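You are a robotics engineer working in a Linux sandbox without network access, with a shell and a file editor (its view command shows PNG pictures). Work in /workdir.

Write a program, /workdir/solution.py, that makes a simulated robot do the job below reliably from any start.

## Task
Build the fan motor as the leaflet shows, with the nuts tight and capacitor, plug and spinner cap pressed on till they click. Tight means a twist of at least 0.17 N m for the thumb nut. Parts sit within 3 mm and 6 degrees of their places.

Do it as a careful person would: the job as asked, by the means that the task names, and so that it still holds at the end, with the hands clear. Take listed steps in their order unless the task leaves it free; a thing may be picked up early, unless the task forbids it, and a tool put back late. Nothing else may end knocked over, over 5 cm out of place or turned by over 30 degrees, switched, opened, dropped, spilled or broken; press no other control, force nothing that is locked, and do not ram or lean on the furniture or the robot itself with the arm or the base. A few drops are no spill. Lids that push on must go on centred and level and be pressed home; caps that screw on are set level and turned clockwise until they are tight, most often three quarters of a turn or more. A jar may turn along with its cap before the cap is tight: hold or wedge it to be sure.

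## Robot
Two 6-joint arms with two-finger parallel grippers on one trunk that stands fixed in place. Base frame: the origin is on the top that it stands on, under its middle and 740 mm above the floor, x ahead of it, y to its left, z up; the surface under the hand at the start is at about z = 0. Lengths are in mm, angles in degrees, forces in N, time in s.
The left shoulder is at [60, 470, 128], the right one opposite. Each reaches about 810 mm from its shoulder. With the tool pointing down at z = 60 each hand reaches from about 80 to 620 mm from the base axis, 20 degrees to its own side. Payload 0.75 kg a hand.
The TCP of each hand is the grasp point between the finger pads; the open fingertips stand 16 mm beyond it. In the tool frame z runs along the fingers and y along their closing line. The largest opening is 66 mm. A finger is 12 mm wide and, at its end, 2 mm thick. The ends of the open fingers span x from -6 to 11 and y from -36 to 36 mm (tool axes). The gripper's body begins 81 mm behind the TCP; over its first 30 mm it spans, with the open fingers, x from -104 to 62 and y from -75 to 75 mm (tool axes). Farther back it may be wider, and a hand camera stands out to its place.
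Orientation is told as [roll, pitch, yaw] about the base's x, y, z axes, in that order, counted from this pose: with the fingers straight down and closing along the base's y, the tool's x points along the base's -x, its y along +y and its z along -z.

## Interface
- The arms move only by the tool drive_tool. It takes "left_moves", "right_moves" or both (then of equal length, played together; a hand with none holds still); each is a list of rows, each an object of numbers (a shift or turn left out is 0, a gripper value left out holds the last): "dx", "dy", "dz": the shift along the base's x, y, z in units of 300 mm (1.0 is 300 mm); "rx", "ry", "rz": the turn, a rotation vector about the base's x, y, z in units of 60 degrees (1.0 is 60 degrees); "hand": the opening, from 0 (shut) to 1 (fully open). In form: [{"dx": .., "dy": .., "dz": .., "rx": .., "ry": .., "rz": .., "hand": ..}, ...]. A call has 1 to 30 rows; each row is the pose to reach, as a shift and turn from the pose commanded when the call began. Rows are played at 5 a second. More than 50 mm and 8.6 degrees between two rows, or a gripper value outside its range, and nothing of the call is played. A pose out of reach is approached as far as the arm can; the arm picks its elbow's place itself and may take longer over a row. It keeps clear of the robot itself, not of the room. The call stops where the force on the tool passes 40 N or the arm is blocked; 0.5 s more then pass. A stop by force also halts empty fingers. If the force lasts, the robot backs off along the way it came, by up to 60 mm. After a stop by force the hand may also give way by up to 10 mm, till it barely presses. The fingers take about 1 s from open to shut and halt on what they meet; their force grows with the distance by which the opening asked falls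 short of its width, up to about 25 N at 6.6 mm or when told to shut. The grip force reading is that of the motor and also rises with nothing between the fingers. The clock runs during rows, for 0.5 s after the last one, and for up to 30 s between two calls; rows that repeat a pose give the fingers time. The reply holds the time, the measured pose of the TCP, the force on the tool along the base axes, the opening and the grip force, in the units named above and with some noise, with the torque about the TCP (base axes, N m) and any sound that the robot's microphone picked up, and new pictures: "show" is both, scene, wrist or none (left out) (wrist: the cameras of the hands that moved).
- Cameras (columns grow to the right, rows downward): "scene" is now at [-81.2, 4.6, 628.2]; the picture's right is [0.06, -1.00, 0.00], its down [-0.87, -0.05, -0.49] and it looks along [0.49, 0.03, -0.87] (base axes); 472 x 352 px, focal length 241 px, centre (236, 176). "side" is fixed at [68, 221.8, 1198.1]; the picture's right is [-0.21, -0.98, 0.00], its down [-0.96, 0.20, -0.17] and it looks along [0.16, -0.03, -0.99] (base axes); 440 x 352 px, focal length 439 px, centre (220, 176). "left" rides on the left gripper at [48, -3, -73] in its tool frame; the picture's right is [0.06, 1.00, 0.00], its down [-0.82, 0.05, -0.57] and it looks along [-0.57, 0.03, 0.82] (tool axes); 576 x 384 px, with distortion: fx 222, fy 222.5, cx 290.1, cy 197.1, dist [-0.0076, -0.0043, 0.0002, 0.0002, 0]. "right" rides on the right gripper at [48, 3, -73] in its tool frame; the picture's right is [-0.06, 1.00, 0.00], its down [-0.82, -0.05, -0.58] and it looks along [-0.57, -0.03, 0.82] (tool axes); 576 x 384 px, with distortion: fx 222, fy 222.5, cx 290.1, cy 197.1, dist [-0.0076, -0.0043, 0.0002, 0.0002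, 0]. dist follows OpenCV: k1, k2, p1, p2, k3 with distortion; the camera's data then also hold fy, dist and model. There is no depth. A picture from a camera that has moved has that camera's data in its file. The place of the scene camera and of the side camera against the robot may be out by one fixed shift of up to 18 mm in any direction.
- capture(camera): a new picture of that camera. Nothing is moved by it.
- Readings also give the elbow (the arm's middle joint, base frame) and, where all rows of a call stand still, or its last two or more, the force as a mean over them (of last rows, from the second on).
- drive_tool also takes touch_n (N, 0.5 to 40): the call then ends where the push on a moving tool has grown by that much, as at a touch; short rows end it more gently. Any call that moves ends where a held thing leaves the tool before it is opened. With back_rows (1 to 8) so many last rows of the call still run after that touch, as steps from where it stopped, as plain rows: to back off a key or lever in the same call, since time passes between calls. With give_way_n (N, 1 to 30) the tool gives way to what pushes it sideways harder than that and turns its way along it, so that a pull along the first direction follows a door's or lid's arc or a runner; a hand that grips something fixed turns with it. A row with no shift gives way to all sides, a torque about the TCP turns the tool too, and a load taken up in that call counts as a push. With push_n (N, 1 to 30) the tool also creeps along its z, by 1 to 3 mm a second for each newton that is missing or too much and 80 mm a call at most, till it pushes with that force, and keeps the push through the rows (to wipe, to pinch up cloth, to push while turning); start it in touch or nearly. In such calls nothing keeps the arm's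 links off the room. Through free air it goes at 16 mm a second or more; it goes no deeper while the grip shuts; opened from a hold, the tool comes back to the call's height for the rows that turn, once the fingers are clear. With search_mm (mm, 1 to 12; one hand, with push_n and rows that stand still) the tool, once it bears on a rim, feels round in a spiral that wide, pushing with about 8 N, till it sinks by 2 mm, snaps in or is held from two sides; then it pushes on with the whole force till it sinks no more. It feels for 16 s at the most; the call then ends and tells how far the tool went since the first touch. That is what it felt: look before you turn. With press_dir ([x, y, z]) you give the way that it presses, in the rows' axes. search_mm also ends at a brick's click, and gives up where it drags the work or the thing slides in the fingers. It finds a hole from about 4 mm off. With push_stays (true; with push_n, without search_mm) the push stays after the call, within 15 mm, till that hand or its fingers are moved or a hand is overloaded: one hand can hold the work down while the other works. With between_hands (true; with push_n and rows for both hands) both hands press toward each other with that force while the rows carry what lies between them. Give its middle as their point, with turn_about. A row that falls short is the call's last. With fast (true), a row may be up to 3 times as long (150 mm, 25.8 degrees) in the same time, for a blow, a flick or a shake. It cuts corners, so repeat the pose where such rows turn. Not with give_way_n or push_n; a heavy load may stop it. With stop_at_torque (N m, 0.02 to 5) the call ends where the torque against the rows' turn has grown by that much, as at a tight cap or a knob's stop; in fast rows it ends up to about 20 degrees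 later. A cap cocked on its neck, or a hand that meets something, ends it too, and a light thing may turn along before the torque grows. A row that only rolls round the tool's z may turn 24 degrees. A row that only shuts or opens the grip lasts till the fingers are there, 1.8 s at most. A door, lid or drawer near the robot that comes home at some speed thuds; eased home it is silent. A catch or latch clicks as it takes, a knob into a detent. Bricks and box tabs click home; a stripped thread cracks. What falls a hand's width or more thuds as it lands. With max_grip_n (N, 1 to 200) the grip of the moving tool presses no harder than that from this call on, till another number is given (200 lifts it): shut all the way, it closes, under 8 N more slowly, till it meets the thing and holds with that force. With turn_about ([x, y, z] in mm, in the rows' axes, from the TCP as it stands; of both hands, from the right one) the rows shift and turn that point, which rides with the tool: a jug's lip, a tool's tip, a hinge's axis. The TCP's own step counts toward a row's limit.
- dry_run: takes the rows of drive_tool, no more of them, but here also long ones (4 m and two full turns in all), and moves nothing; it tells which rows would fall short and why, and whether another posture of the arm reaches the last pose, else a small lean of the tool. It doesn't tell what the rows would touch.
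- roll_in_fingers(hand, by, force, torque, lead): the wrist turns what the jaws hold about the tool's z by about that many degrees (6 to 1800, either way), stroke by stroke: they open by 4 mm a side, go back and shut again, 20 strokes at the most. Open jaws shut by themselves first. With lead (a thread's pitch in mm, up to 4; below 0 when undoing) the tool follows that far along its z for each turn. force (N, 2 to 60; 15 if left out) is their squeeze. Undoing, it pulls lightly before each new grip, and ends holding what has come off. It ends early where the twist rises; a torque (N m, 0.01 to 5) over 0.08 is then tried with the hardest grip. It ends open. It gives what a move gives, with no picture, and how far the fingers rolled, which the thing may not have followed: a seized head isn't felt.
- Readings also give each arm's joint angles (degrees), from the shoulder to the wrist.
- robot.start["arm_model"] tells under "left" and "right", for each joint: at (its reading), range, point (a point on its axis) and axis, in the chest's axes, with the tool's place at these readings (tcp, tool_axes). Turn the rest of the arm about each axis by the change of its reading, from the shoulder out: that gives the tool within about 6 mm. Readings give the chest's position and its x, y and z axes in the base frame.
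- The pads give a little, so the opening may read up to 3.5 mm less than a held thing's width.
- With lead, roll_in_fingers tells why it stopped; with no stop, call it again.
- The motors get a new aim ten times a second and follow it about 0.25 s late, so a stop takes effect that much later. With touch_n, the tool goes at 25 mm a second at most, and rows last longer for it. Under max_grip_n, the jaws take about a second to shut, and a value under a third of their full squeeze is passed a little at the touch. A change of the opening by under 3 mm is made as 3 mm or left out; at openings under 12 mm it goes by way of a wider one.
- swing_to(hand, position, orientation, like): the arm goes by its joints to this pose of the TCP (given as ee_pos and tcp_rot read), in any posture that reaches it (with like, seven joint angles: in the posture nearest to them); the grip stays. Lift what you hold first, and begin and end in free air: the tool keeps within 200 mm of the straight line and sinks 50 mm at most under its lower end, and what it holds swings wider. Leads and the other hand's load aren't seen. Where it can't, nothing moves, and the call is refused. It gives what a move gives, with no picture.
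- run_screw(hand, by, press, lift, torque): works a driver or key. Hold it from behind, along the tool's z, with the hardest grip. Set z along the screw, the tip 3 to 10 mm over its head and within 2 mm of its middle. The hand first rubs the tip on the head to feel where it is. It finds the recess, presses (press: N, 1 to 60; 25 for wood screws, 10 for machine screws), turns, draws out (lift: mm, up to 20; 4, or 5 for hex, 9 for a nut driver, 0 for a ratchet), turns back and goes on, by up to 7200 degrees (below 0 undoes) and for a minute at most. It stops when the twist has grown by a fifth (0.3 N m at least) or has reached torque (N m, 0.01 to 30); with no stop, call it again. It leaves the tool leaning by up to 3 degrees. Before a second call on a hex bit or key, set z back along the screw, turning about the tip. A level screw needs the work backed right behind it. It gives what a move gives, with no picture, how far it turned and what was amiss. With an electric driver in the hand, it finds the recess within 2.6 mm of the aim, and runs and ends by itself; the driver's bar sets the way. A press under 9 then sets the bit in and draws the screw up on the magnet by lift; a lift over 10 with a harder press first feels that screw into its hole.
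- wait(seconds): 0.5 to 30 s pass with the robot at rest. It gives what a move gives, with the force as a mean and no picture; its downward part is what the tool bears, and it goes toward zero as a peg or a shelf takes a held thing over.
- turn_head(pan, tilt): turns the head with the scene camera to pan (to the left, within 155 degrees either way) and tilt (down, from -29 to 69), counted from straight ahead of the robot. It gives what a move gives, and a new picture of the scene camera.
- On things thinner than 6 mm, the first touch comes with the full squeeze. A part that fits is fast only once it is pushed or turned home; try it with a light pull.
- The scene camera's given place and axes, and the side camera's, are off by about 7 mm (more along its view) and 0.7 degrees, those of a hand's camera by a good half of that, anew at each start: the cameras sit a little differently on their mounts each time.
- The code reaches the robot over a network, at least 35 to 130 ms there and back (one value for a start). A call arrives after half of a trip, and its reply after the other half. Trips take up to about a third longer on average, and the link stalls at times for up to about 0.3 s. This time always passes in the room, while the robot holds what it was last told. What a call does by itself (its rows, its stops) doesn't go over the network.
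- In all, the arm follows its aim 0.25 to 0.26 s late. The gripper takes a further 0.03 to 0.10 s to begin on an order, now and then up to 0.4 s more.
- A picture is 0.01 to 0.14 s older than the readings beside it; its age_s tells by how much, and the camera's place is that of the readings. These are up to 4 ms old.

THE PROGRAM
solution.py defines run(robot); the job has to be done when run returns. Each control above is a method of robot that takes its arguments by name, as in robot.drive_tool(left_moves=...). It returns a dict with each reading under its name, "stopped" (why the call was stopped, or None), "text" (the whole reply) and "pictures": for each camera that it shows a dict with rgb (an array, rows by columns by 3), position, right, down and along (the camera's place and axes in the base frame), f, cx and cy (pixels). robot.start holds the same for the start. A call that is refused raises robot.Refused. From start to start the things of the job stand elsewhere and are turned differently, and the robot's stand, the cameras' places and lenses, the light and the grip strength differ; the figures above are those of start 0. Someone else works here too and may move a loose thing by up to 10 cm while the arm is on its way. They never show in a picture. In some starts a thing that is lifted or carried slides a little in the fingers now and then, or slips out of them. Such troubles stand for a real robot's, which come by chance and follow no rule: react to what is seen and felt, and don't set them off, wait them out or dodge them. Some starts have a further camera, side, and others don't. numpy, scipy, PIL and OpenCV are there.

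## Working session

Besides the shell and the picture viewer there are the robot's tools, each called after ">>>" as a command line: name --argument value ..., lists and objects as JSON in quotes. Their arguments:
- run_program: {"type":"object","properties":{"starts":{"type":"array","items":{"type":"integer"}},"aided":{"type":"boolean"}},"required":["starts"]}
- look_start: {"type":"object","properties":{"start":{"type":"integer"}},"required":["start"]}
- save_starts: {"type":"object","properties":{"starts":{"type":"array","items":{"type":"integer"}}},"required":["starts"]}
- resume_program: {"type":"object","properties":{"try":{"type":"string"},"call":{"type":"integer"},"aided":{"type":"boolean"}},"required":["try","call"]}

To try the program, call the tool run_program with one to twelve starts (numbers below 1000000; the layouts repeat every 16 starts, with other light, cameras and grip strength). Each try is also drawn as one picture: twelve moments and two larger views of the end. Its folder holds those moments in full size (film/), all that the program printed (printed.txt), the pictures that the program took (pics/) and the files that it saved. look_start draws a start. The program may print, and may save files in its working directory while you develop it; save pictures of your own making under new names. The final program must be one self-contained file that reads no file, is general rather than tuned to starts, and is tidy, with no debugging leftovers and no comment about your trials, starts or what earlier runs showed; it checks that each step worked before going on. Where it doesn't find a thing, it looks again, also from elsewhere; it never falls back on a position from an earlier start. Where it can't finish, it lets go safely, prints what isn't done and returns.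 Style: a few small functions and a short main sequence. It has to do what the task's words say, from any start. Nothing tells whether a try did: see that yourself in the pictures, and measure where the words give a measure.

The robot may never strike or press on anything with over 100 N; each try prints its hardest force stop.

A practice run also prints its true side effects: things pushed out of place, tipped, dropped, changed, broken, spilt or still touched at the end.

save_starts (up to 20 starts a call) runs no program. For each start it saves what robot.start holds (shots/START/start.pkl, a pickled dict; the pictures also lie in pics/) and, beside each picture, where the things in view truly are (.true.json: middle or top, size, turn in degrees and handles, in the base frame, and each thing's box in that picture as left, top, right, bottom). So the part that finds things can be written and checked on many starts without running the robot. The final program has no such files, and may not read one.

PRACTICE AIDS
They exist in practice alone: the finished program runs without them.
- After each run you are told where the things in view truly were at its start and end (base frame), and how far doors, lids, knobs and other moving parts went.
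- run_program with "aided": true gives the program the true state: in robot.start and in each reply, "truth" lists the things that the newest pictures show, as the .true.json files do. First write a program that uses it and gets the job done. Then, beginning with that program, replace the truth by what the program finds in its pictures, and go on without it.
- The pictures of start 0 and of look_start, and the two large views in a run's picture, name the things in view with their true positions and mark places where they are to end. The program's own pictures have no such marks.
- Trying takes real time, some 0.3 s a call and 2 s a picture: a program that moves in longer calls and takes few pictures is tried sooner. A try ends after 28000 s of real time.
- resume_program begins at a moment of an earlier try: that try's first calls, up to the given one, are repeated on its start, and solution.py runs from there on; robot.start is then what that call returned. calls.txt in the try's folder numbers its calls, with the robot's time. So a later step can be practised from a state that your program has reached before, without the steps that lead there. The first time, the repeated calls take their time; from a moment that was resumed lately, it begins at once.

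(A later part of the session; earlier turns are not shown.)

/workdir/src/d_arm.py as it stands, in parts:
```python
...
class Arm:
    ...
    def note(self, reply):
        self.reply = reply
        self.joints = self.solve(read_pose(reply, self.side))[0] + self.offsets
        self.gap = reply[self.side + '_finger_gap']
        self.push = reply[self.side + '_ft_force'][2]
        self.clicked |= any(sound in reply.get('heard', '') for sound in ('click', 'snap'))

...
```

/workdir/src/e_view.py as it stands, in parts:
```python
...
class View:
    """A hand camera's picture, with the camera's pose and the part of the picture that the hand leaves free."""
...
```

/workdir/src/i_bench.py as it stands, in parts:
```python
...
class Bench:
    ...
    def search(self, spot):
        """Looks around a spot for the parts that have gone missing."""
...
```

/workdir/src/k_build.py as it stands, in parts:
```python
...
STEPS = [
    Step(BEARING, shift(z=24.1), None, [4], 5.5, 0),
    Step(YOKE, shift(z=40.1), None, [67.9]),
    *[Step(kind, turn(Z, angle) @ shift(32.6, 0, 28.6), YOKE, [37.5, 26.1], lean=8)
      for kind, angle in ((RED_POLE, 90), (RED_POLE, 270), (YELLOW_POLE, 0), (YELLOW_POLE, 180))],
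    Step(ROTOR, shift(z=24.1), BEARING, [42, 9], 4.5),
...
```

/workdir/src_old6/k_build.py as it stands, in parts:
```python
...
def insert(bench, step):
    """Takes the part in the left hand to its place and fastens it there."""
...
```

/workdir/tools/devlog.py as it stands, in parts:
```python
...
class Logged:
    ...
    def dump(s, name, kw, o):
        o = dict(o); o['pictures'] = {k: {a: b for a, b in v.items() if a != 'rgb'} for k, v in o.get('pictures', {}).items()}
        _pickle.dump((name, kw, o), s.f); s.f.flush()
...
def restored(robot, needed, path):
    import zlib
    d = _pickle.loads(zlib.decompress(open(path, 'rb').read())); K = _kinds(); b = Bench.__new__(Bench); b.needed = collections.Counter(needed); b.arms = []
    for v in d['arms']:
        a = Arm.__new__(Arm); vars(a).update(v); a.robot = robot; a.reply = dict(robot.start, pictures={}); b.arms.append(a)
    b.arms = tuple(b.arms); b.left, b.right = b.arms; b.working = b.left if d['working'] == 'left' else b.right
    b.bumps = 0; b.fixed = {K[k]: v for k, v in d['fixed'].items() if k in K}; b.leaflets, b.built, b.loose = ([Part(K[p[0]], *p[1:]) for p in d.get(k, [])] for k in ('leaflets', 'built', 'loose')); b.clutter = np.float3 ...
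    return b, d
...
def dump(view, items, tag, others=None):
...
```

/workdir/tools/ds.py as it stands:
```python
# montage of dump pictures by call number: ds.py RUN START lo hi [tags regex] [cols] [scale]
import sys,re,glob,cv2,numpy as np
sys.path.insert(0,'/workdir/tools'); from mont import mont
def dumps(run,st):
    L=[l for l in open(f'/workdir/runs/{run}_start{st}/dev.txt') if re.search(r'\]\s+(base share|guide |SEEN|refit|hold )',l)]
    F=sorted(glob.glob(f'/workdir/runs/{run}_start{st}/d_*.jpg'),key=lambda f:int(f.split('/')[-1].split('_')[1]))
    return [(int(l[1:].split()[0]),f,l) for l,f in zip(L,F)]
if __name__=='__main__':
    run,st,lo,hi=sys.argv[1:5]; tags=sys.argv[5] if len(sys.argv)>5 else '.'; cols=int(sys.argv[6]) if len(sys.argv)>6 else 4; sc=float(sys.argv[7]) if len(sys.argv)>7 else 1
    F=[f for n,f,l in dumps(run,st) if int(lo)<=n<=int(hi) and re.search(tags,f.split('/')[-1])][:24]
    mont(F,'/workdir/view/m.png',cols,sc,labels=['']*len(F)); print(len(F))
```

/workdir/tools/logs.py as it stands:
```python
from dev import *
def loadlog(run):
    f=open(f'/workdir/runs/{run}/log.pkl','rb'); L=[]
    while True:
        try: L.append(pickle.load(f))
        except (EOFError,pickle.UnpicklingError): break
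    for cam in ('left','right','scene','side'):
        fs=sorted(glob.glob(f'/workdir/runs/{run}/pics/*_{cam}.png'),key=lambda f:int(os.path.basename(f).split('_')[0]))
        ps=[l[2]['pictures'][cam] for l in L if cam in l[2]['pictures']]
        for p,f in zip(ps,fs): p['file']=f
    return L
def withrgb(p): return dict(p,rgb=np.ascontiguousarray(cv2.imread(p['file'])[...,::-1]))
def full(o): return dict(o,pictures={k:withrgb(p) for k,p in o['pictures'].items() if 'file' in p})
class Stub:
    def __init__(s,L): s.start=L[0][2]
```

View /workdir/view/m.png

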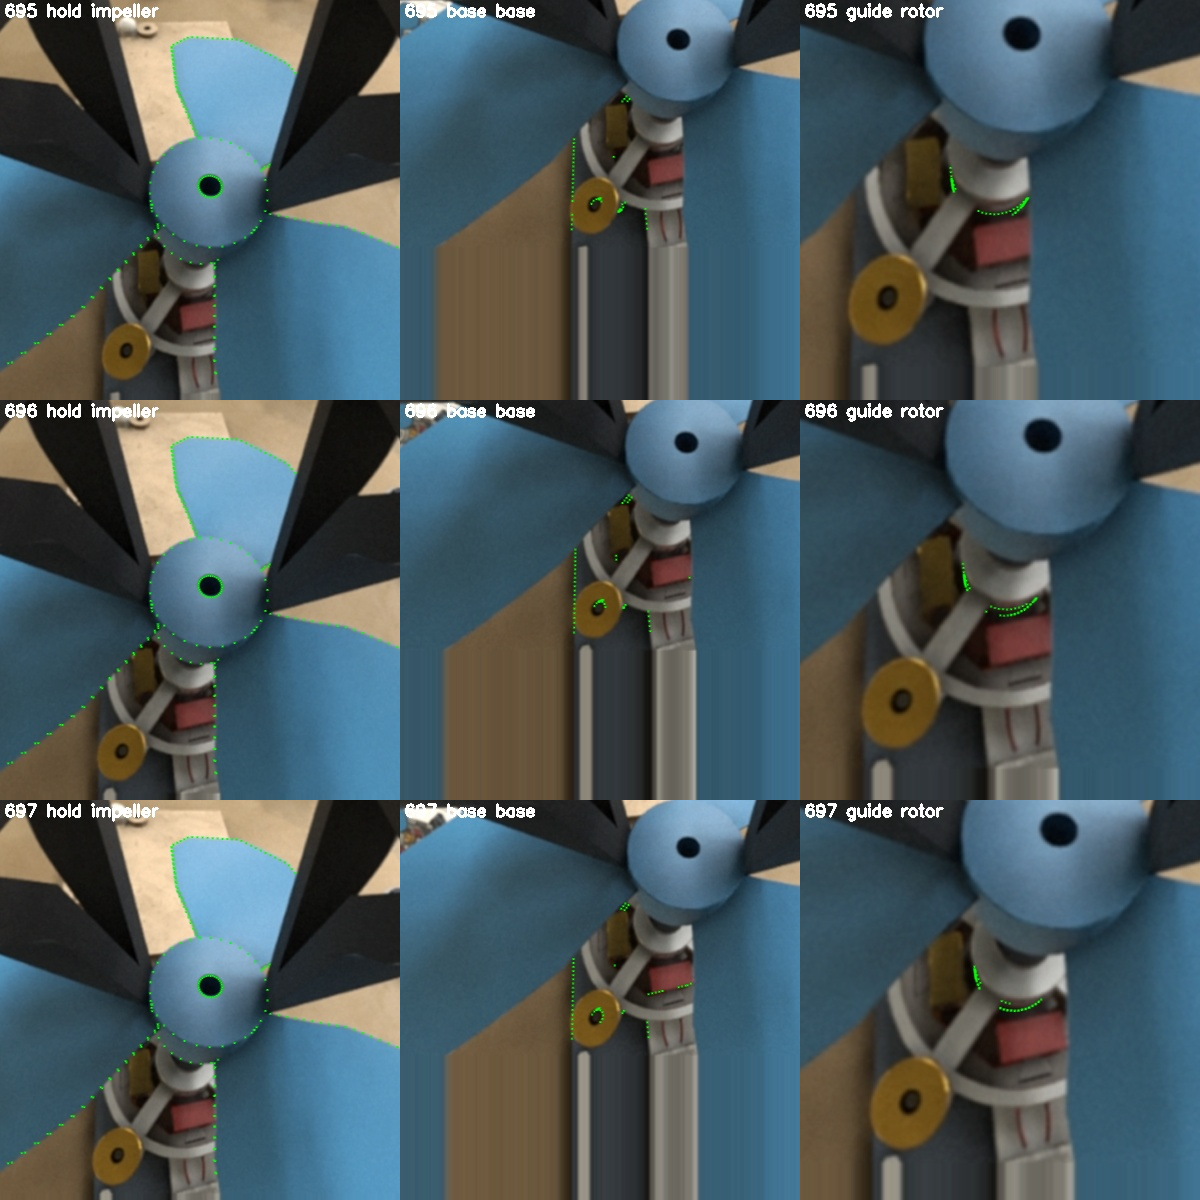

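```bash
cd /workdir; sed -n 140,242p src/e_view.py; grep -n "def track" -A22 src/f_find.py; grep -n "class Part" -A32 src/f_find.py; cat src/h_plan.py
```

```text
        return weighted @ slopes, weighted @ offset, np.array([weight @ length, length.sum()])


Fit = collections.namedtuple('Fit', 'at information share length')


def fit(solid, views, expected, prior, others=(), spreads=(2.5, 2, 1.5, 1.2, 1, 0.8, 0.8), start=None, masked=True):
    """Fits a solid to its edges. Gives its pose as the last view has it (the views' places disagree a little),
    what the pictures tell of that, the share of its edges that was found, and their length in pixels."""
    spring = stiffness(0.8, 0.3) * (1 if len(views) > 1 else 1e6)
    at = expected if start is None else start
    own = [at] * len(views)
    for number, spread in enumerate(spreads):
        if number % 4 == 0:
            outlines = [view.outline(solid, place, others, masked) for view, place in zip(views, own)]
        terms = [view.equations(solid, place, outline, spread) for view, place, outline in zip(views, own, outlines)]
        gives = [np.linalg.inv(matrix + spring) for matrix, _, _ in terms]
        pulls = [vector + matrix @ difference(place, at) for (matrix, vector, _), place in zip(terms, own)]
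        information = sum(spring @ give @ matrix for give, (matrix, _, _) in zip(gives, terms))
        pull = sum(spring @ give @ pull for give, pull in zip(gives, pulls)) + prior @ difference(expected, at)
        step = np.linalg.solve(information + prior, pull)
        own = [nudged(at, give @ (pull + spring @ step)) for give, pull in zip(gives, pulls)]
        at = nudged(at, step)
    found, sought = sum(lengths for _, _, lengths in terms)
    return Fit(own[-1], information, found / (sought + 1e-9), sought)


class Patch:
    """A view turned toward a spot and scaled to a thing's radius, as maps of how much each pixel speaks for an edge
    in each of 8 directions and for each paint. Known things in front of the spot leave it blank."""
    SIZE = 100

    def __init__(self, view, spot, radius, known=()):
        camera, size = aimed(view.at[:3, 3], spot), self.SIZE
        distance = np.linalg.norm(spot - camera[:3, 3])
        self.pixel = (radius + 5) / 34
        own = lens(distance / self.pixel, size / 2 - 0.5, size / 2 - 0.5)
        self.eye, self.projection = camera[:3, 3], own @ inverse(camera)[:3]
        warp = own @ camera[:3, :3].T @ view.at[:3, :3] @ np.linalg.inv(view.lens)
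        rgb = cv2.warpPerspective(view.image, lens(2, 0.5, 0.5) @ warp, (2 * size, 2 * size))
        rgb = cv2.resize(np.float32(rgb), (size, size), interpolation=cv2.INTER_AREA)
        behind, covered = self.scenery(camera, own, distance, radius, known)
        self.free = cv2.erode(cv2.warpPerspective(view.free, warp, (size, size)) * ~covered, None, borderValue=0)
        density = paint_density(view.colours(rgb))
        expected = np.take_along_axis(density, behind[None], 0)[0] + 0.15 * density[:2].sum(0) + 0.1 * density.mean(0)
        paints = np.log((density + 2) / (expected + 2)).clip(-2, 2) / 2
        self.maps = np.float32(np.r_[self.edges(rgb, distance / view.lens[0, 0]), paints] * self.free).ravel()

    def scenery(self, camera, own, distance, radius, known):
        """The paint that known things show at each pixel, and where they stand in front of the spot."""
        grid = np.stack([*np.mgrid[0.5:self.SIZE:2, 0.5:self.SIZE:2][::-1], np.ones((self.SIZE // 2,) * 2)], -1)
        points = apply(camera, grid.reshape(-1, 3) @ np.linalg.inv(own).T * distance)
        fronts = [solid.front(at, self.eye) for solid, at in known]
        triangles = [apply(at, solid.triangles[front]) for (solid, at), front in zip(known, fronts)]
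        paints = np.concatenate([solid.paints[front] for (solid, _), front in zip(known, fronts)] + [[0]])
        ratio, which = cast(points, np.concatenate(triangles + [np.zeros((0, 3, 3))]), camera)
        maps = np.where(ratio > 0, paints[which], 0), ratio > distance / (distance - radius)
        return [m.reshape(grid.shape[:2]).repeat(2, 0).repeat(2, 1) for m in maps]

    def edges(self, rgb, source_pixel):
        gx, gy = (cv2.Sobel(rgb, -1, dx, 1 - dx) * max(source_pixel / self.pixel, 1) / 8 for dx in (1, 0))
        xx, xy, yy = (np.einsum('ijk,ijk->ij', a, b) / 3 for a, b in ((gx, gx), (gx, gy), (gy, gy)))
        maps = []
        for angle in np.arange(8) * np.pi / 8:
            c, s = np.float32([np.cos(angle), np.sin(angle)])
            across = (xx * s * s - 2 * xy * c * s + yy * c * c) / (xx + yy + 1e-3)
            maps.append(cv2.GaussianBlur(cv2.dilate(across ** 4 * (xx + yy) / (xx + yy + 30), None), (0, 0), 1) - 0.45)
        return maps

    def score(self, solid, poses):
        """How much speaks for a solid at each of a stack of poses: by its edges, by its paints; and how much might."""
        toward = np.einsum('nij,ni->nj', poses[:, :3, :3], self.eye - apply(poses, solid.middle))
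        directions, which = np.unique((toward @ DIRECTIONS.T).argmax(axis=1), return_inverse=True)
        points, paints, sizes = (np.array(column)[which] for column in zip(*map(solid.sketch, directions)))
        projection = np.float32(self.projection @ poses)
        local = projection[:, None, :, :3] @ np.swapaxes(points, 2, 3)
        spots = local[:, ::2] + projection[:, None, :, 3:]
        spots = spots[:, :, :2] / spots[:, :, 2:]
        along = local[:, 1, :2] - spots[:, 0] * local[:, 1, 2:]
        bins = np.rint(np.arctan2(along[:, 1], along[:, 0]) * (8 / np.pi)).astype(np.int32) % 8
        spots = (spots + 0.5).clip(0, self.SIZE - 1).astype(np.int32)
        cells = spots[:, :, 1] * self.SIZE + spots[:, :, 0]
        sizes = sizes / [self.pixel, 8 * self.pixel ** 2]
        found = self.maps[np.stack([bins, 8 + paints], axis=1) * self.SIZE ** 2 + cells].mean(axis=2) * sizes
        return np.c_[found, np.sum(self.free.ravel()[cells].mean(axis=2) * sizes, axis=1)]


def climb(solid, patches, poses, rounds, settle=lambda tried: tried):
    """Random search from a stack of poses. Each round keeps so many, tries so many shaken copies of each, and
    shakes by so many mm and degrees. Gives the poses that are left, the best first."""
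    def rate(poses):
        return sum(patch.score(solid, poses)[:, :2].sum(axis=1) for patch in patches)
    scores = rate(poses)
    for keep, copies, mm, degrees in rounds:
        kept = poses[np.argsort(-scores)[:keep]]
        steps = RANDOM.normal(size=(len(kept), copies, 6)) * np.r_[np.ones(3) * mm, np.radians(np.ones(3) * degrees)]
        steps[:, 0] = 0
        steps, parents = steps.reshape(-1, 6), kept.repeat(copies, axis=0)
        rotations = Rotation.from_rotvec(steps[:, 3:]).as_matrix() @ parents[:, :3, :3]
        tried = settle(pose(rotations, apply(parents, solid.middle) + steps[:, :3] - rotations @ solid.middle))
        scores = rate(tried).reshape(len(kept), copies)
        poses, scores = tried[np.arange(len(kept)) * copies + scores.argmax(axis=1)], scores.max(axis=1)
    return poses[np.argsort(-scores)]
206:def track(kind, view, expected, prior, known, mm=5, degrees=6):
207-    """A thing that is expected within so many mm and degrees of a pose, as a view shows it."""
208-    patch = Patch(view, apply(expected, kind.middle), kind.radius + mm, known)
209-    rounds = [(1, 300, mm, degrees), (1, 160, mm / 2, degrees / 2), (1, 90, mm / 4, degrees / 4)]
210-    starts = expected, climb(kind, [patch], expected[None], rounds)[0]
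211-    return max((rated(kind, fit(kind, [view], expected, prior, known, start=start), [patch]) for start in starts),
212-               key=lambda part: part.quality)
213-
214-
215-def find_in(view, kind, poses):
216-    """The fit of a large thing in a view whose own place is only roughly known, near one of these poses."""
217-    patch = Patch(view, apply(poses[len(poses) // 2], kind.middle), 1.1 * kind.radius)
218-    at = climb(kind, [patch], poses, [(20, 20, 5, (2.5, 2.5, 4)), (6, 40, 3, 2), (3, 50, 1.5, 1)])[0]
219-    return fit(kind, [view], at, stiffness(10, 4), spreads=WIDE)
220-
221-
222-def find_fixed(kind, views, guesses, mm, degrees):
223-    """The pose of the base or the board, which stand flat. Each guess is a set of poses at one spot."""
224-    grid = np.linspace(-mm, mm, 13)
225-    shaken = np.array([shift(x, y) @ turn(Z, yaw) for x in grid for y in grid for yaw in np.linspace(-degrees, degrees, 11)])
226-    for poses in guesses:
227-        near = best_views(views, poses[0][:3, 3], kind.radius, 3)
228-        fits = [[find_in(view, kind, at @ shaken) for view in near] for at in poses]
140:class Part:
141-    """A thing that was found: its kind, its pose, how well it fits the pictures, and how much of them it explains."""
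142-
143-    def __init__(self, kind, at, quality=0.0, evidence=0.0):
144-        self.kind, self.at, self.quality, self.evidence = kind, at, quality, evidence
145-
146-    @property
147-    def middle(self):
148-        return apply(self.at, self.kind.middle)
149-
150-    def overlaps(self, other):
151-        return np.linalg.norm((self.middle - other.middle)[:2]) < 16
152-
153-    @property
154-    def leans(self):
155-        return np.min((self.at @ self.kind.alike)[:, 2, :3] @ self.kind.downs.T) > -np.cos(np.radians(3))
156-
157-
158-def rated(kind, fitted, patches):
159-    edges, paints, possible = sum(patch.score(kind, fitted.at[None])[0] for patch in patches)
160-    DBG.append((kind.name, round(angle_between(fitted.at[:3, 2], Z)), fitted.share, edges / (possible + 100), paints / (possible + 100), possible))
161-    return Part(kind, fitted.at, fitted.share + (edges + paints) / (possible + 100), (edges + paints) * fitted.share)
162-
163-
164-Guess = collections.namedtuple('Guess', 'score kind at leaning odds')
165-
166-
167-def guessed(kind, rest, patches, spot, ground):
168-    """The pose near a spot in which a kind of thing best explains some patches, on one of its rests or, if none is
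169-    given, leaning. Things seldom lean or stand on their heads."""
170-    leaning, size = rest is None, kind.radius
171-    count = (4000 if leaning else 900) // min(len(kind.alike), 3)
172-    yaws = Rotation.from_rotvec(RANDOM.uniform(0, 2 * np.pi, (count, 1)) * Z).as_matrix()


# ---------------------------------------------------------------- grips, and room for the hand

TIP = 16
PADS = np.array([3.25, 0, 12.0])
APPROACH = 36
SPARE_OPENING = 10
YAWS = np.array([turn(Z, yaw) for yaw in range(0, 360, 30)])
MAST = Solid(tube(0, 34, 0, 700, 'black'), 50), np.eye(4)

Grips = collections.namedtuple('Grips', 'holds widths leans halfway costs')


def pinch(height, width, depths, heading=0, radius=0, cost=0.0, leans=(0, 143)):
    """Grips on a point of a thing, closing along its y turned by a heading. The fingertips go by each of the depths
    beyond the point, and the hand leans from the thing's axis by so many degrees at least and at most."""
    point = turn(Z, heading) @ shift(0, radius, height)
    return [(point @ turn(Y, lean) @ half @ FINGERS_DOWN @ shift(-PADS[0], 0, depth - TIP), width, abs(lean),
             35 < abs(lean) < 55, cost + 0.4 * n) for lean in np.arange(-180, 180, 7.5) if leans[0] <= abs(lean) <= leans[1]
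            for half in QUARTERS[::2] for n, depth in enumerate(depths)]


def endwise(length, depth):
    """Grips on both ends of a thing that lies on its side."""
    return [(turn(Z, angle) @ shift(z=length / 2) @ turn(X, 90) @ half @ FINGERS_DOWN @ shift(-PADS[0], 0, depth - TIP), length, 90, False, 2.0)
            for angle in range(0, 360, 15) for half in QUARTERS[::2]]


def grips(*pinches):
    return Grips(*map(np.array, zip(*itertools.chain(*pinches))))


POLE_GRIPS = grips(pinch(44.5, 13.2, (3,), 90), pinch(44.5, 27.6, (3, -1), cost=0.5), endwise(51, 3))
GRIPS = {
    BEARING: grips(pinch(6.5, 30, (1.6,), leans=(0, 30)), pinch(5, 30, (2.5, 1), leans=(35, 90)), endwise(9, 3)),
    YOKE: grips(pinch(17, 27.2, (8,), -45, 53.6, leans=(0, 30))),
    RED_POLE: POLE_GRIPS,
    YELLOW_POLE: POLE_GRIPS,
    ROTOR: grips(pinch(128, 8, (8,), leans=(0, 30)), pinch(34, 41.6, (6,), cost=1, leans=(45, 90))),
    SPACER: grips(pinch(7, 18, (3, 1)), endwise(14, 4)),
    SHIELD: grips(pinch(32, 39.8, (6,), leans=(0, 15))),
    NUT: grips(pinch(9.5, 23, (3.5, 1)), endwise(14.6, 4)),
    PLUG: grips(pinch(20, 24, (4, 1, -1.5), 90), pinch(20, 11.6, (4,), cost=0.3), endwise(35.5, 2.2)),
    CAPACITOR: grips(pinch(21, 38, (5, 2, 0), 90), pinch(21, 15.6, (5,), cost=0.3), endwise(30, 4)),
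    COLLAR: grips(pinch(5.5, 22, (2.8, 1)), endwise(10, 4)),
    IMPELLER: grips(pinch(22, 40.6, (3.5,), -105, leans=(0, 15))),
    CAP: grips(pinch(8, 26, (4, 1)), endwise(23, 5)),
}


def hand_shape():
    """Points on the hand, each with the way it goes as the hand opens, in groups. Each group comes with the margins
    in mm, to the side and below, that it must keep, all but must, and had better keep."""
    def spaced(corners, step=8):
        lines = [np.linspace(a, b, int(np.linalg.norm(a - b, axis=-1).max() / step) + 2) for a, b in zip(corners, corners[1:])]
        return np.concatenate([line[:-1] for line in lines] + [corners[-1:]])

    def shell(*spans):
        points = np.array(list(itertools.product(*(np.linspace(a, b, (b - a) // 13 + 2) for a, b in spans))))
        return points[np.isin(points[:, 0], spans[0]) | np.isin(points[:, 1], spans[1]) | (points[:, 2] == spans[2][1])]

    loops = [loop for corners in finger_corners(0.01) for loop in spaced(corners.reshape(-1, 4, 3))]
    fingers = np.concatenate([spaced(np.r_[loop, loop[:1]], 8 if loop[0, 2] < -10 else 4)[:-1] for loop in loops])
    ways, low = np.sign(fingers) * Y / 2, fingers[:, 2] > -10
    body = np.concatenate([shell((-38, 30), (-75, 75), (-110, -81)), shell((-105, -38), (-27, 27), (-145, -88)),
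                           shell((30, 62), (-14, 14), (-110, -66)), *[ring(50, z, 10) for z in (-160, -200, -240)]])
    return [(((0, -1.2), (1.5, 0.7), (3, 0.7), (6, 0.7)), fingers[low], ways[low]),
            (((1.5, 1), (3, 1.5), (6, 2), (12, 3)), fingers[~low], ways[~low]),
            (((6, 2), (9, 4.5), (12, 8), (24, 13)), body, 0 * body)]


HAND = hand_shape()


def costs(arm, tools, openings, relief):
    """How awkward each of these tool poses is; infinite where it is out of reach or the hand has no room."""
    shape = tools.shape[:-2]
    tools, openings = tools.reshape(-1, 4, 4), np.broadcast_to(openings, shape).ravel()
    total = np.where((tools[:, 2, 2] < -0.5) & (np.abs(tools[:, 2, 1]) < 0.5), 1 + tools[:, 2, 2] + 2 * np.abs(tools[:, 2, 1]), np.inf)
    fine = np.flatnonzero(np.isfinite(total))
    if len(fine):
        joints, spare = arm.solve(tools[fine])
        spare = np.minimum(spare, arm.solve(tools[fine] @ shift(z=-APPROACH))[1])
        total[fine] += np.where(spare < 2, np.inf, (14 - spare).clip(0) / 10)
        total[fine] += np.abs(joints - arm.joints).max(axis=1) / 400 + np.abs(joints[:, 3]) / 200
    for shunned in arm.shunned:
        total += 3 * (np.linalg.norm((tools - shunned)[:, :3] * [80, 80, 80, 1], axis=(1, 2)) < 45)
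    for margins, points, ways in HAND:
        fine = np.flatnonzero(np.isfinite(total))
        for chunk in np.array_split(fine, len(fine) // 400 + 1):
            spots = apply(np.float32(tools[chunk]), np.float32(points + ways * openings[chunk, None, None]))
            cells = relief.cells(spots)
            for (aside, below), cost in zip(margins, (np.inf, 4, 0.6, 0.25)):
                total[chunk[np.any(relief.grown(aside)[cells] + below > spots[..., 2], axis=-1)]] += cost
    return total.reshape(shape)


def roomy(arm, tool, openings, relief):
    """The widest of these openings that isn't awkward at a tool pose."""
    openings = np.minimum(openings, 66)
    return openings[np.argmin(costs(arm, np.array([tool] * len(openings)), openings, relief) - openings / 60)]


def route(arm, goal, relief, floor):
    """Joint angles along a short way to a tool pose that keeps the hand and its load clear of things, and that
    crosses the table no lower than the floor."""
    points = np.concatenate([points + ways * arm.gap for _, points, ways in HAND]
                            + ([apply(arm.load.at, arm.load.kind.hull)] if arm.load else []))
    ends, best = (arm.tool, goal), (np.inf, None)
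    for detour, height, pull in sorted((height + 2 * pull, height, pull) for height in range(0, 360, 30) for pull in (0, 30, 90)):
        vias = [shift(*pull * unit((arm.shoulder - end[:3, 3]) * [1, 1, 0]) + max(height - end[2, 3], 0) * Z) @ end for end in ends]
        joints, spare = arm.solve(np.array(vias))
        if detour / 100 > best[0] or (spare.min() < 0 < detour) or (0 < height <= min(end[2, 3] for end in ends)):
            continue
        up = arm.line(vias[0], arm.joints)
        count = int(max(np.abs(joints[1] - up[-1]).max() / 5, np.linalg.norm(vias[0] - vias[1]) / 15)) + 2
        path = up + list(np.linspace(up[-1], joints[1], count)) + arm.line(goal, joints[1])
        spots = apply(np.array([arm.chain(angles)[0] for angles in path]), points)
        cost = detour / 100 + sum(weight * np.any(relief.under(spots, margin) + margin > spots[..., 2], axis=1).sum()
                                  for margin, weight in ((0, 30), (6, 3), (13.5, 0.5)))
        if np.linalg.norm((ends[0] - goal)[:2, 3]) > 40:
            cost += max(floor - spots[len(up):len(up) + count, :, 2].min(), 0) / 25
        best = min(best, (cost, path), key=lambda pair: pair[0])
    return best[1]


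def resting(kind):
    """The poses in which a kind of thing can be set down with its middle over the origin; the upright ones first."""
    alike = kind.alike[::ROUND // 2] if kind.round else kind.alike
    turned = [rest @ same for rest in kind.rests for same in alike]
    poses = [shift(*-apply(at, kind.middle)[:2], -apply(at, kind.hull)[:, 2].min()) @ at for at in turned]
    return np.array(poses), np.arange(len(poses)) < len(alike)


def free_spots(arms, relief, radius, near):
    """Poses on flat tops with room for a thing of this radius that these arms reach, and what each costs."""
    flat = (relief.heights < 12.5) & (cv2.dilate(relief.heights, None) == cv2.erode(relief.heights, None))
    grid = np.mgrid[110:440:6, -150:440:6, :1].reshape(3, -1).T * 1.0
    room = cv2.distanceTransform(np.uint8(flat), cv2.DIST_L2, 5)[relief.cells(grid)] * relief.CELL - radius
    cost = np.where(room > 3, (45 - room).clip(0) / 20, np.inf) + np.linalg.norm(grid - near, axis=1) / 300
    cost += sum(relief.under(grid, margin) > 95 for margin in (60, 110))
    for arm in arms:
        reach = np.linalg.norm((grid - arm.shoulder)[:, :2], axis=1)
        cost += ((reach - 520).clip(0) / 50) ** 2 + (260 - reach).clip(0) / 30
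    chosen = []
    while len(chosen) < 10 and np.isfinite(cost.min()):
        spot = grid[cost.argmin()]
        chosen.append((shift(*spot[:2], relief.under(spot)), cost.min()))
        cost[np.linalg.norm(grid - spot, axis=1) < 35] = np.inf
    if not chosen:
        raise Unfinished('there is no free spot to put a part down')
    return map(np.array, zip(*chosen))
```

```bash
cd /workdir; cat > /tmp/s.py <<'EOF'
import re,glob,numpy as np,collections
np.set_printoptions(precision=2,suppress=True,linewidth=200)
D=collections.defaultdict(list)
for f in sorted(glob.glob('/workdir/runs/015_start*/dev.txt')):
    step=None; first=True; L=open(f).read().split('\n')
    for i,l in enumerate(L):
        m=re.search(r'STEP (\d+)',l)
        if m: step=int(m[1]); first=True
        m=re.search(r'base share (\S+) len (\S+) \[(.*)\]',l)
        if m:
            held='hold' in L[i-1]
            if held and not first: continue
            if held: first=False
            D[step,held].append([float(m[1]),float(m[2]),*map(float,m[3].split())])
for k in sorted(D,key=lambda k:(not k[1],k[0])):
    a=np.array(D[k]); print(k,len(a),'share %.2f len %4.0f'%(a[:,0].mean(),a[:,1].mean()),'mean',a[:,2:].mean(0),'sd',a[:,2:].std(0),'max',np.abs(a[:,2:5]).max(0))
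EOF
python3 /tmp/s.py
```

```text
(0, True) 12 share 0.38 len 3886 mean [ 0.34 -0.    0.7   0.02 -0.07 -0.01] sd [0.29 0.53 0.37 0.17 0.12 0.06] max [1.06 1.18 1.28]
(1, True) 12 share 0.47 len 1999 mean [-0.05  0.35  0.36  0.08  0.03 -0.02] sd [0.25 0.34 0.29 0.13 0.1  0.07] max [0.58 0.8  0.8 ]
(2, True) 12 share 0.44 len 2271 mean [ 0.12 -0.2   0.59 -0.19 -0.03  0.04] sd [0.37 0.33 0.23 0.15 0.1  0.06] max [0.69 0.71 1.05]
(3, True) 12 share 0.45 len 2217 mean [-0.14  0.    0.76  0.14  0.02  0.03] sd [0.3  0.41 0.31 0.08 0.11 0.06] max [0.91 0.64 1.19]
(4, True) 12 share 0.40 len 1229 mean [-0.06  0.13 -0.31  0.06  0.13 -0.09] sd [0.33 0.54 0.44 0.13 0.11 0.07] max [0.65 0.99 1.41]
(5, True) 12 share 0.39 len 1153 mean [-0.05  0.19  0.01  0.02 -0.03 -0.03] sd [0.2  1.   0.31 0.3  0.09 0.08] max [0.45 1.87 0.55]
(6, True) 11 share 0.45 len 1400 mean [-0.31  0.49  0.45 -0.03 -0.04 -0.03] sd [0.29 0.43 0.52 0.1  0.09 0.07] max [0.77 1.16 1.27]
(7, True) 9 share 0.44 len 1261 mean [-0.11  0.39  0.31 -0.04 -0.02 -0.04] sd [0.17 0.23 0.36 0.11 0.12 0.05] max [0.44 0.79 1.  ]
(8, True) 9 share 0.47 len 1533 mean [-0.04  0.23  0.35 -0.1   0.02  0.06] sd [0.19 0.33 0.38 0.09 0.15 0.06] max [0.41 0.94 0.69]
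(9, True) 9 share 0.46 len  809 mean [-0.1   0.29  0.32  0.05  0.05 -0.03] sd [0.28 0.36 0.31 0.11 0.11 0.02] max [0.73 0.9  1.  ]
(10, True) 9 share 0.45 len 1158 mean [-0.31  0.09  0.23 -0.13  0.1  -0.03] sd [0.23 0.3  0.53 0.16 0.09 0.16] max [0.73 0.55 1.06]
(11, True) 7 share 0.43 len 1321 mean [ 0.31 -0.15  0.71 -0.24 -0.03  0.09] sd [0.22 0.51 0.33 0.16 0.1  0.1 ] max [0.71 0.78 1.38]
(12, True) 7 share 0.40 len  675 mean [ 0.23 -0.01  0.19 -0.01 -0.02  0.05] sd [0.29 0.44 0.21 0.08 0.05 0.03] max [0.86 0.73 0.48]
(13, True) 7 share 0.43 len  870 mean [-0.29  0.22  0.27 -0.    0.06  0.04] sd [0.12 0.29 0.61 0.07 0.08 0.05] max [0.43 0.64 1.33]
(14, True) 5 share 0.42 len  977 mean [ 0.09 -0.38  0.11 -0.13 -0.14 -0.03] sd [0.45 0.36 0.24 0.08 0.1  0.07] max [0.57 0.92 0.48]
(15, True) 5 share 0.35 len  902 mean [0.35 0.2  0.28 0.07 0.05 0.01] sd [0.41 0.58 0.48 0.07 0.08 0.08] max [1.09 0.9  0.92]
(16, True) 5 share 0.38 len  654 mean [-0.12  0.12 -0.32 -0.1   0.01  0.01] sd [0.19 0.31 0.52 0.04 0.07 0.07] max [0.36 0.42 1.07]
(17, True) 5 share 0.36 len  235 mean [-0.07  0.89  0.02  0.07 -0.04  0.  ] sd [0.47 0.63 0.41 0.07 0.05 0.09] max [0.73 1.77 0.57]
(18, True) 4 share 0.28 len  360 mean [-0.17  0.65 -0.25  0.08 -0.01 -0.07] sd [0.49 0.29 0.59 0.03 0.08 0.15] max [0.8  0.99 0.93]
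(0, False) 12 share 0.41 len 4006 mean [ 0.34  0.08  0.72  0.02 -0.09  0.01] sd [0.25 0.55 0.34 0.14 0.09 0.05] max [0.9  0.89 1.32]
(1, False) 12 share 0.27 len 3611 mean [ 0.13  0.06  0.74  0.03  0.12 -0.  ] sd [0.28 0.38 0.38 0.1  0.17 0.07] max [0.62 0.73 1.49]
(2, False) 12 share 0.42 len 2610 mean [ 0.18 -0.23  0.73 -0.14 -0.04  0.02] sd [0.23 0.44 0.26 0.12 0.08 0.05] max [0.57 0.9  1.14]
(3, False) 12 share 0.42 len 2582 mean [ 0.04 -0.02  0.85  0.07  0.    0.01] sd [0.28 0.44 0.31 0.08 0.12 0.06] max [0.5  0.74 1.23]
(4, False) 12 share 0.36 len 1682 mean [-0.04  0.04  0.26  0.06  0.17  0.04] sd [0.43 0.33 0.28 0.13 0.12 0.07] max [1.05 0.56 0.71]
(5, False) 11 share 0.34 len 1570 mean [ 0.15 -0.08  0.34  0.   -0.05 -0.01] sd [0.26 0.61 0.24 0.23 0.07 0.06] max [0.59 0.98 0.63]
(6, False) 26 share 0.42 len 1682 mean [-0.19  0.3   0.3  -0.01  0.   -0.  ] sd [0.25 0.34 0.56 0.1  0.14 0.06] max [0.63 0.96 1.24]
(7, False) 15 share 0.42 len 1528 mean [ 0.17  0.08  0.37 -0.01  0.04 -0.01] sd [0.19 0.31 0.5  0.07 0.18 0.09] max [0.42 0.87 1.44]
(8, False) 12 share 0.45 len 1573 mean [ 0.07  0.09  0.43 -0.05  0.05  0.01] sd [0.3  0.42 0.46 0.11 0.13 0.05] max [0.74 0.71 1.39]
(9, False) 9 share 0.34 len 1852 mean [ 0.2  -0.1   0.64 -0.12 -0.01  0.04] sd [0.47 0.41 0.46 0.11 0.17 0.07] max [1.27 0.87 1.2 ]
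(10, False) 33 share 0.43 len 1425 mean [-0.25  0.11  0.14 -0.15  0.15 -0.03] sd [0.33 0.28 0.49 0.18 0.15 0.13] max [1.06 0.61 1.32]
(11, False) 20 share 0.43 len 1394 mean [ 0.29 -0.14  0.4  -0.23 -0.    0.09] sd [0.26 0.26 0.32 0.1  0.13 0.05] max [0.91 0.64 0.89]
(12, False) 24 share 0.39 len  974 mean [ 0.17  0.06  0.19 -0.03 -0.05  0.02] sd [0.31 0.39 0.42 0.13 0.1  0.07] max [1.02 0.75 0.84]
(13, False) 24 share 0.38 len 1121 mean [-0.18  0.27  0.16  0.04  0.09 -0.07] sd [0.28 0.32 0.59 0.12 0.09 0.08] max [0.65 0.98 1.61]
(14, False) 9 share 0.37 len 1204 mean [ 0.13 -0.69  0.19 -0.27 -0.14  0.05] sd [0.3  0.33 0.24 0.11 0.1  0.1 ] max [0.71 1.21 0.56]
(15, False) 5 share 0.25 len 1274 mean [ 0.27  0.25  0.25 -0.    0.04  0.02] sd [0.27 0.42 0.3  0.1  0.13 0.06] max [0.72 0.81 0.65]
(16, False) 5 share 0.37 len  683 mean [-0.01  0.23 -0.22 -0.12  0.02  0.04] sd [0.17 0.44 0.51 0.03 0.07 0.08] max [0.33 0.83 0.72]
(17, False) 5 share 0.12 len  932 mean [-0.24  0.32  0.16  0.02 -0.05 -0.11] sd [0.36 0.64 0.28 0.09 0.07 0.09] max [0.67 0.95 0.49]
(18, False) 5 share 0.26 len  341 mean [-0.26  0.61  0.08  0.03  0.01  0.04] sd [0.51 0.34 0.16 0.04 0.06 0.1 ] max [0.82 1.01 0.28]
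```

```bash
cd /workdir; awk '/^\[3(2[0-9]|3[0-8]) /' runs/015_start40/dev.txt | cut -c1-170; echo; awk '/^\[3(3[89]|[4-7][0-9]) /' runs/015_start38/dev.txt | grep -v "trim\|base" | cut -c1-170; python3 tools/ds.py 015 33 280 301 hold 3 1
```

```text
[320 882s]    hold rotor gap 7.5 len 501 [0.31 0.31] [-0.39  0.9   0.01 -0.19 -0.37  0.26] TRUE [-1.   1.3  0.5] tilt 0
[322 891s]    hold rotor gap 7.5 len 495 [0.37 0.37] [-0.7  -0.41  0.01  0.21 -0.36 -0.04] TRUE [-1.3  0.6 -0.8] tilt 1
[322 891s]    base share 0.41 len 1373 [-0.77  0.76  0.71 -0.2   0.04 -0.  ]
[324 893s]     trim off [ 1.26 -0.54  1.09] tilt [-0.27 -0.28  0.26] lead [ 0.11 -1.32  0.58 -0.18 -0.47  0.45] push -2.4
[325 894s]     trim off [ 1.02 -0.03  1.  ] tilt [-0.18 -0.23  0.46] lead [-0.01 -1.16 -0.   -0.23 -0.25  0.19] push -4.7
[326 895s]     trim off [-0.17  1.05  0.03] tilt [-0.01  0.09  0.66] lead [-0.08 -1.13  0.06 -0.19 -0.17  0.12] push -4.0
[327 896s]   over rim 42 [ 0.68 -0.43 45.04 -0.13 -0.42 -0.96] push -3.8
[328 898s]   dipped 42 [-0.8  -1.05 37.71  0.47  0.14 -1.15] push -1.8
[332 903s]     trim off [-3.55  4.05 -7.42] tilt [ 1.09  0.73 -0.66] lead [-0.02  1.68  1.11 -0.29 -0.07 -0.22] push 17.9
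[333 904s]     trim off [-3.61  3.12 -6.31] tilt [ 0.79  0.67 -0.36] lead [ 0.23  1.26  0.71 -0.23  0.2  -0.34] push 19.3
[334 905s]     trim off [-1.56  2.6  -4.62] tilt [ 0.53  0.52 -0.06] lead [ 0.14  1.26  0.65 -0.19  0.03 -0.31] push 20.7
[335 906s]   over rim 9 [ 1.95 -1.44 14.11 -0.38 -0.57 -0.05] push 17.6
[336 908s]   dipped 9 [ 1.23 -0.    2.89  0.72  0.74  0.25] push 17.1
[336 908s]  PECK rotor (0, 0) height 2.9 IN
[338 912s]    base share 0.38 len 1623 [-0.4   0.73  0.47  0.09  0.09  0.02]
[338 912s]  SEEN rotor released at 3.6 [0.71 0.67 0.46 0.61] [ 2.61 -5.96  0.07 -3.5  -1.36 -0.56] OFF TRUE [ 1.7 -4.2  7.5] tilt 7
[338 912s] MISHAP the rotor does not sit in its place [369.55 178.67  95.02]
[338 912s]  fitting 0.8754037341558909 0.0 8.0 0.0
[338 912s]  plans [0.07]
[338 912s]  plan rotor [369.55 178.67  95.02] direct left cost 0.1 lean 0 width 8 tool tilt 4

[341 925s]   over rim 42 [ 1.12 -1.38 45.3  -0.54 -0.49 -0.22] push -4.6
[342 926s]   dipped 42 [ 1.2  -2.17 35.62  0.09  0.14 -0.2 ] push -3.1
[349 935s]   over rim 9 [ 0.55 -2.7  13.31 -0.66 -0.25  0.13] push 15.9
[350 937s]   dipped 9 [ 0.74 -1.7   5.32  0.22  0.2  -0.06] push 17.6
[352 939s]   sunk [ 1.5  -3.44  5.1  -0.95 -0.88  0.38] push 19.4
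[352 939s]  PECK rotor (0, 0) height 5.1 blocked -3.9
[353 940s]    hold rotor gap 7.4 len 545 [0.23 0.23] [-1.49  1.29 -0.   -0.59 -0.65 -0.15] TRUE [-0.8  2.5 23.6] tilt 1
[358 945s]   over rim 9 [ 1.09  0.92  6.22  0.42  0.06 -0.09] push -2.2
[359 947s]   dipped 9 [ 2.18  1.89  5.51  0.58 -0.11 -0.29] push 1.6
[361 949s]   sunk [ 3.62 -0.92  5.23 -1.25 -0.88  0.15] push 8.3
[361 949s]  PECK rotor (-1.1, 0) height 5.2 blocked -3.8
[362 950s]    hold rotor gap 7.4 len 545 [0.21 0.21] [ 1.16  0.3   0.01 -0.24  0.81  0.09] TRUE [-0.4  2.4 24.1] tilt 2
[367 955s]   over rim 9 [ 2.15 -0.32 11.45 -0.67  0.18 -0.29] push -4.0
[368 956s]   dipped 9 [ 2.57  0.96  5.86 -0.13  0.53 -0.28] push 3.1
[370 959s]   sunk [ 2.75 -2.65  5.62 -1.12 -0.61  0.06] push 1.4
[370 959s]  PECK rotor (1.1, 0) height 5.6 blocked -3.4
[371 960s]    hold rotor gap 7.4 len 548 [0.21 0.21] [-0.55  0.04 -0.01  0.06 -0.37 -0.02] TRUE [ 0.   1.8 23.7] tilt 1
[376 965s]   over rim 9 [-0.39  0.27  7.94  0.02  0.23 -0.06] push -5.5
[377 967s]   dipped 9 [-1.33  1.48  4.07  0.36  0.64 -0.15] push -1.4
[377 967s]  PECK rotor (-0.5, 0.8) height 4.1 IN
[379 970s]  SEEN rotor released at 4.0 [0.52 0.65 0.49 0.59] [-1.16  1.09  3.76  8.87 -0.96 -2.41] OFF TRUE [0.9 3.1 5.7] tilt 8
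4
```

View /workdir/view/m.png

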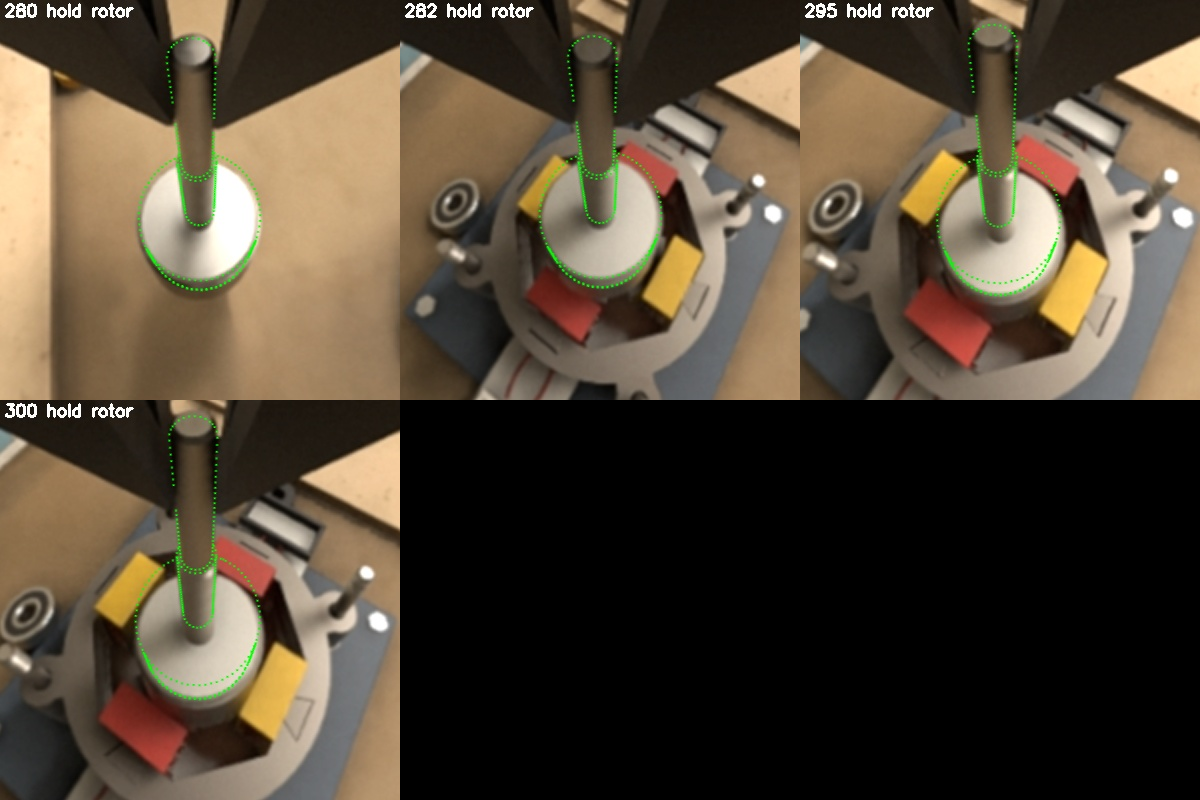

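```bash
cd /workdir; cat > tools/rv.py <<'EOF'
# replay of a full run: views at given calls with the calibration of a checkpoint
from logs import *
import zlib,re
class Run:
    def __init__(s,run):
        s.run=run; s.L=loadlog(run); s.lines=open(f'/workdir/runs/{run}/dev.txt').read().split('\n')
        s.cps=sorted((int(f.split('/')[-1].split('_')[1]),f) for f in glob.glob(f'/workdir/runs/{run}/cp_*') if os.path.getsize(f))
    def bench(s,n):
        f=[f for m,f in s.cps if m<=n][-1]; return restored(Stub(s.L),[st.kind for st in STEPS],f)[0]
    def view(s,n,bench=None,side=None):
        b=bench or s.bench(n); o=s.L[n][2]; side=side or list(o['pictures'])[0]; a=b.left if side=='left' else b.right
        m=n
        while side+'_ee_pos' not in s.L[m][2]: m-=1
        a.note(s.L[m][2]); v=View(a,withrgb(o['pictures'][side])); v.n=n; v.bench=b; return v
    def truth(s,n,name):
        T=s.L[n][2].get('truth') or []; T=T.get('things',[]) if isinstance(T,dict) else T
        return [t for t in T if name in t.get('name',t.get('what',''))]
    def grep(s,pat): return [(int(l[1:].split()[0]),l) for l in s.lines if l.startswith('[') and re.search(pat,l)]
RUNS15=[f'015_start{s}' for s in (32,33,34,36,37,38,39,40,41,42,43,44)]
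EOF
cat > /tmp/t.py <<'EOF'
import sys; sys.path.insert(0,'/workdir/tools')
from rv import *
out=[]
for run in RUNS15:
    R=Run(run); G=R.grep('hold rotor')
    for n,l in G:
        v=R.view(n); t=R.truth(n,'rotor'); gap=v.gap
        if gap>12 or not t: continue
        v.bench=None; v.arm.robot=None; v.arm.reply=None
        out.append((run,n,v,t[0],l))
    print(run,len(G),t[:1])
class Unp: pass
pickle.dump([(r,n,dict(vars(v),arm=None),t,l) for r,n,v,t,l in out],open('/workdir/view/rotorholds.pkl','wb')); print(len(out))
EOF
python3 /tmp/t.py | cut -c1-260; sed -n 1,60p src/a_geom.py | grep -n "def " ; grep -n "def " src/a_geom.py src/b_solid.py
```

```text
015_start32 4 [{'name': 'rotor', 'centre': [319.0, 130.0, 152.0], 'size': [42.0, 42.0, 142.0], 'yaw': -128.0, 'tilt': 1, 'foot_top_z': [81.0, 223.0]}]
015_start33 11 [{'name': 'rotor', 'centre': [318.0, 131.0, 132.0], 'size': [42.0, 42.0, 142.0], 'yaw': -119.0, 'tilt': 4, 'foot_top_z': [59.0, 205.0]}]
015_start34 4 [{'name': 'rotor', 'centre': [268.0, 82.0, 145.0], 'size': [42.0, 42.0, 142.0], 'yaw': 135.0, 'tilt': 0, 'foot_top_z': [75.0, 216.0]}]
015_start36 4 [{'name': 'rotor', 'centre': [317.0, 182.0, 150.0], 'size': [42.0, 42.0, 142.0], 'yaw': 144.0, 'tilt': 0, 'foot_top_z': [79.0, 221.0]}]
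015_start37 0 [{'name': 'rotor', 'centre': [317.0, 182.0, 150.0], 'size': [42.0, 42.0, 142.0], 'yaw': 144.0, 'tilt': 0, 'foot_top_z': [79.0, 221.0]}]
015_start38 24 [{'name': 'rotor', 'centre': [319.0, 132.0, 149.0], 'size': [42.0, 42.0, 142.0], 'yaw': -10.0, 'tilt': 1, 'foot_top_z': [78.0, 220.0]}]
015_start39 6 [{'name': 'rotor', 'centre': [320.0, 130.0, 151.0], 'size': [42.0, 42.0, 142.0], 'yaw': 143.0, 'tilt': 1, 'foot_top_z': [80.0, 222.0]}]
015_start40 4 [{'name': 'rotor', 'centre': [370.0, 183.0, 149.0], 'size': [42.0, 42.0, 142.0], 'yaw': -45.0, 'tilt': 1, 'foot_top_z': [78.0, 220.0]}]
015_start41 4 [{'name': 'rotor', 'centre': [320.0, 129.0, 147.0], 'size': [42.0, 42.0, 142.0], 'yaw': 10.0, 'tilt': 0, 'foot_top_z': [76.0, 218.0]}]
015_start42 5 [{'name': 'rotor', 'centre': [316.0, 131.0, 148.0], 'size': [42.0, 42.0, 142.0], 'yaw': 23.0, 'tilt': 1, 'foot_top_z': [77.0, 219.0]}]
015_start43 4 [{'name': 'rotor', 'centre': [367.0, 182.0, 150.0], 'size': [42.0, 42.0, 142.0], 'yaw': -66.0, 'tilt': 2, 'foot_top_z': [78.0, 221.0]}]
015_start44 4 [{'name': 'rotor', 'centre': [318.0, 132.0, 149.0], 'size': [42.0, 42.0, 142.0], 'yaw': 159.0, 'tilt': 0, 'foot_top_z': [78.0, 220.0]}]
68
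22:    def __init__(self, message, spot=None):
32:def turn(axis, degrees):
37:def shift(x=0.0, y=0.0, z=0.0):
41:def pose(rotation=np.eye(3), position=(0, 0, 0)):
48:def inverse(p):
52:def apply(p, points):
58:def unit(v):
src/a_geom.py:22:    def __init__(self, message, spot=None):
src/a_geom.py:32:def turn(axis, degrees):
src/a_geom.py:37:def shift(x=0.0, y=0.0, z=0.0):
src/a_geom.py:41:def pose(rotation=np.eye(3), position=(0, 0, 0)):
src/a_geom.py:48:def inverse(p):
src/a_geom.py:52:def apply(p, points):
src/a_geom.py:58:def unit(v):
src/a_geom.py:62:def nudged(p, step):
src/a_geom.py:67:def difference(a, b):
src/a_geom.py:72:def twist(points, axes, at):
src/a_geom.py:77:def angle_between(a, b):
src/a_geom.py:81:def stiffness(mm, degrees, axes=np.eye(4), lever=(0, 0, 0)):
src/a_geom.py:89:def aimed(eye, target):
src/a_geom.py:96:def spread_directions(count):
src/a_geom.py:102:def onto(a, b):
src/b_solid.py:26:def loft(loops, paint):
src/b_solid.py:32:def ring(radius, z, n=24):
src/b_solid.py:37:def lathe(profile, paint, n=24):
src/b_solid.py:41:def tube(inner, outer, z0, z1, paint, n=24):
src/b_solid.py:45:def wall(inner, outer, z0, z1, paint):
src/b_solid.py:51:def prism(outline, z0, z1, paint):
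src/b_solid.py:56:def strip(outer, inner, z0, z1, paint):
src/b_solid.py:62:def rectangle(x0, x1, y0, y1):
src/b_solid.py:66:def box(x0, x1, y0, y1, z0, z1, paint):
src/b_solid.py:70:def placed(skins, *poses):
src/b_solid.py:74:def cast(points, triangles, camera):
src/b_solid.py:97:def hidden(points, triangles, camera):
src/b_solid.py:104:    def __init__(self, skins, spacing=1.5):
src/b_solid.py:126:    def sample_edges(self, edges, spacing):
src/b_solid.py:142:    def front(self, at, eye):
src/b_solid.py:146:    def facing(self, at, eye):
src/b_solid.py:149:    def outline(self, at, camera, others=()):
src/b_solid.py:159:    def scatter(self, weights, count):
src/b_solid.py:164:    def sketch(self, direction):
src/b_solid.py:183:def evenly(weights, count):
```

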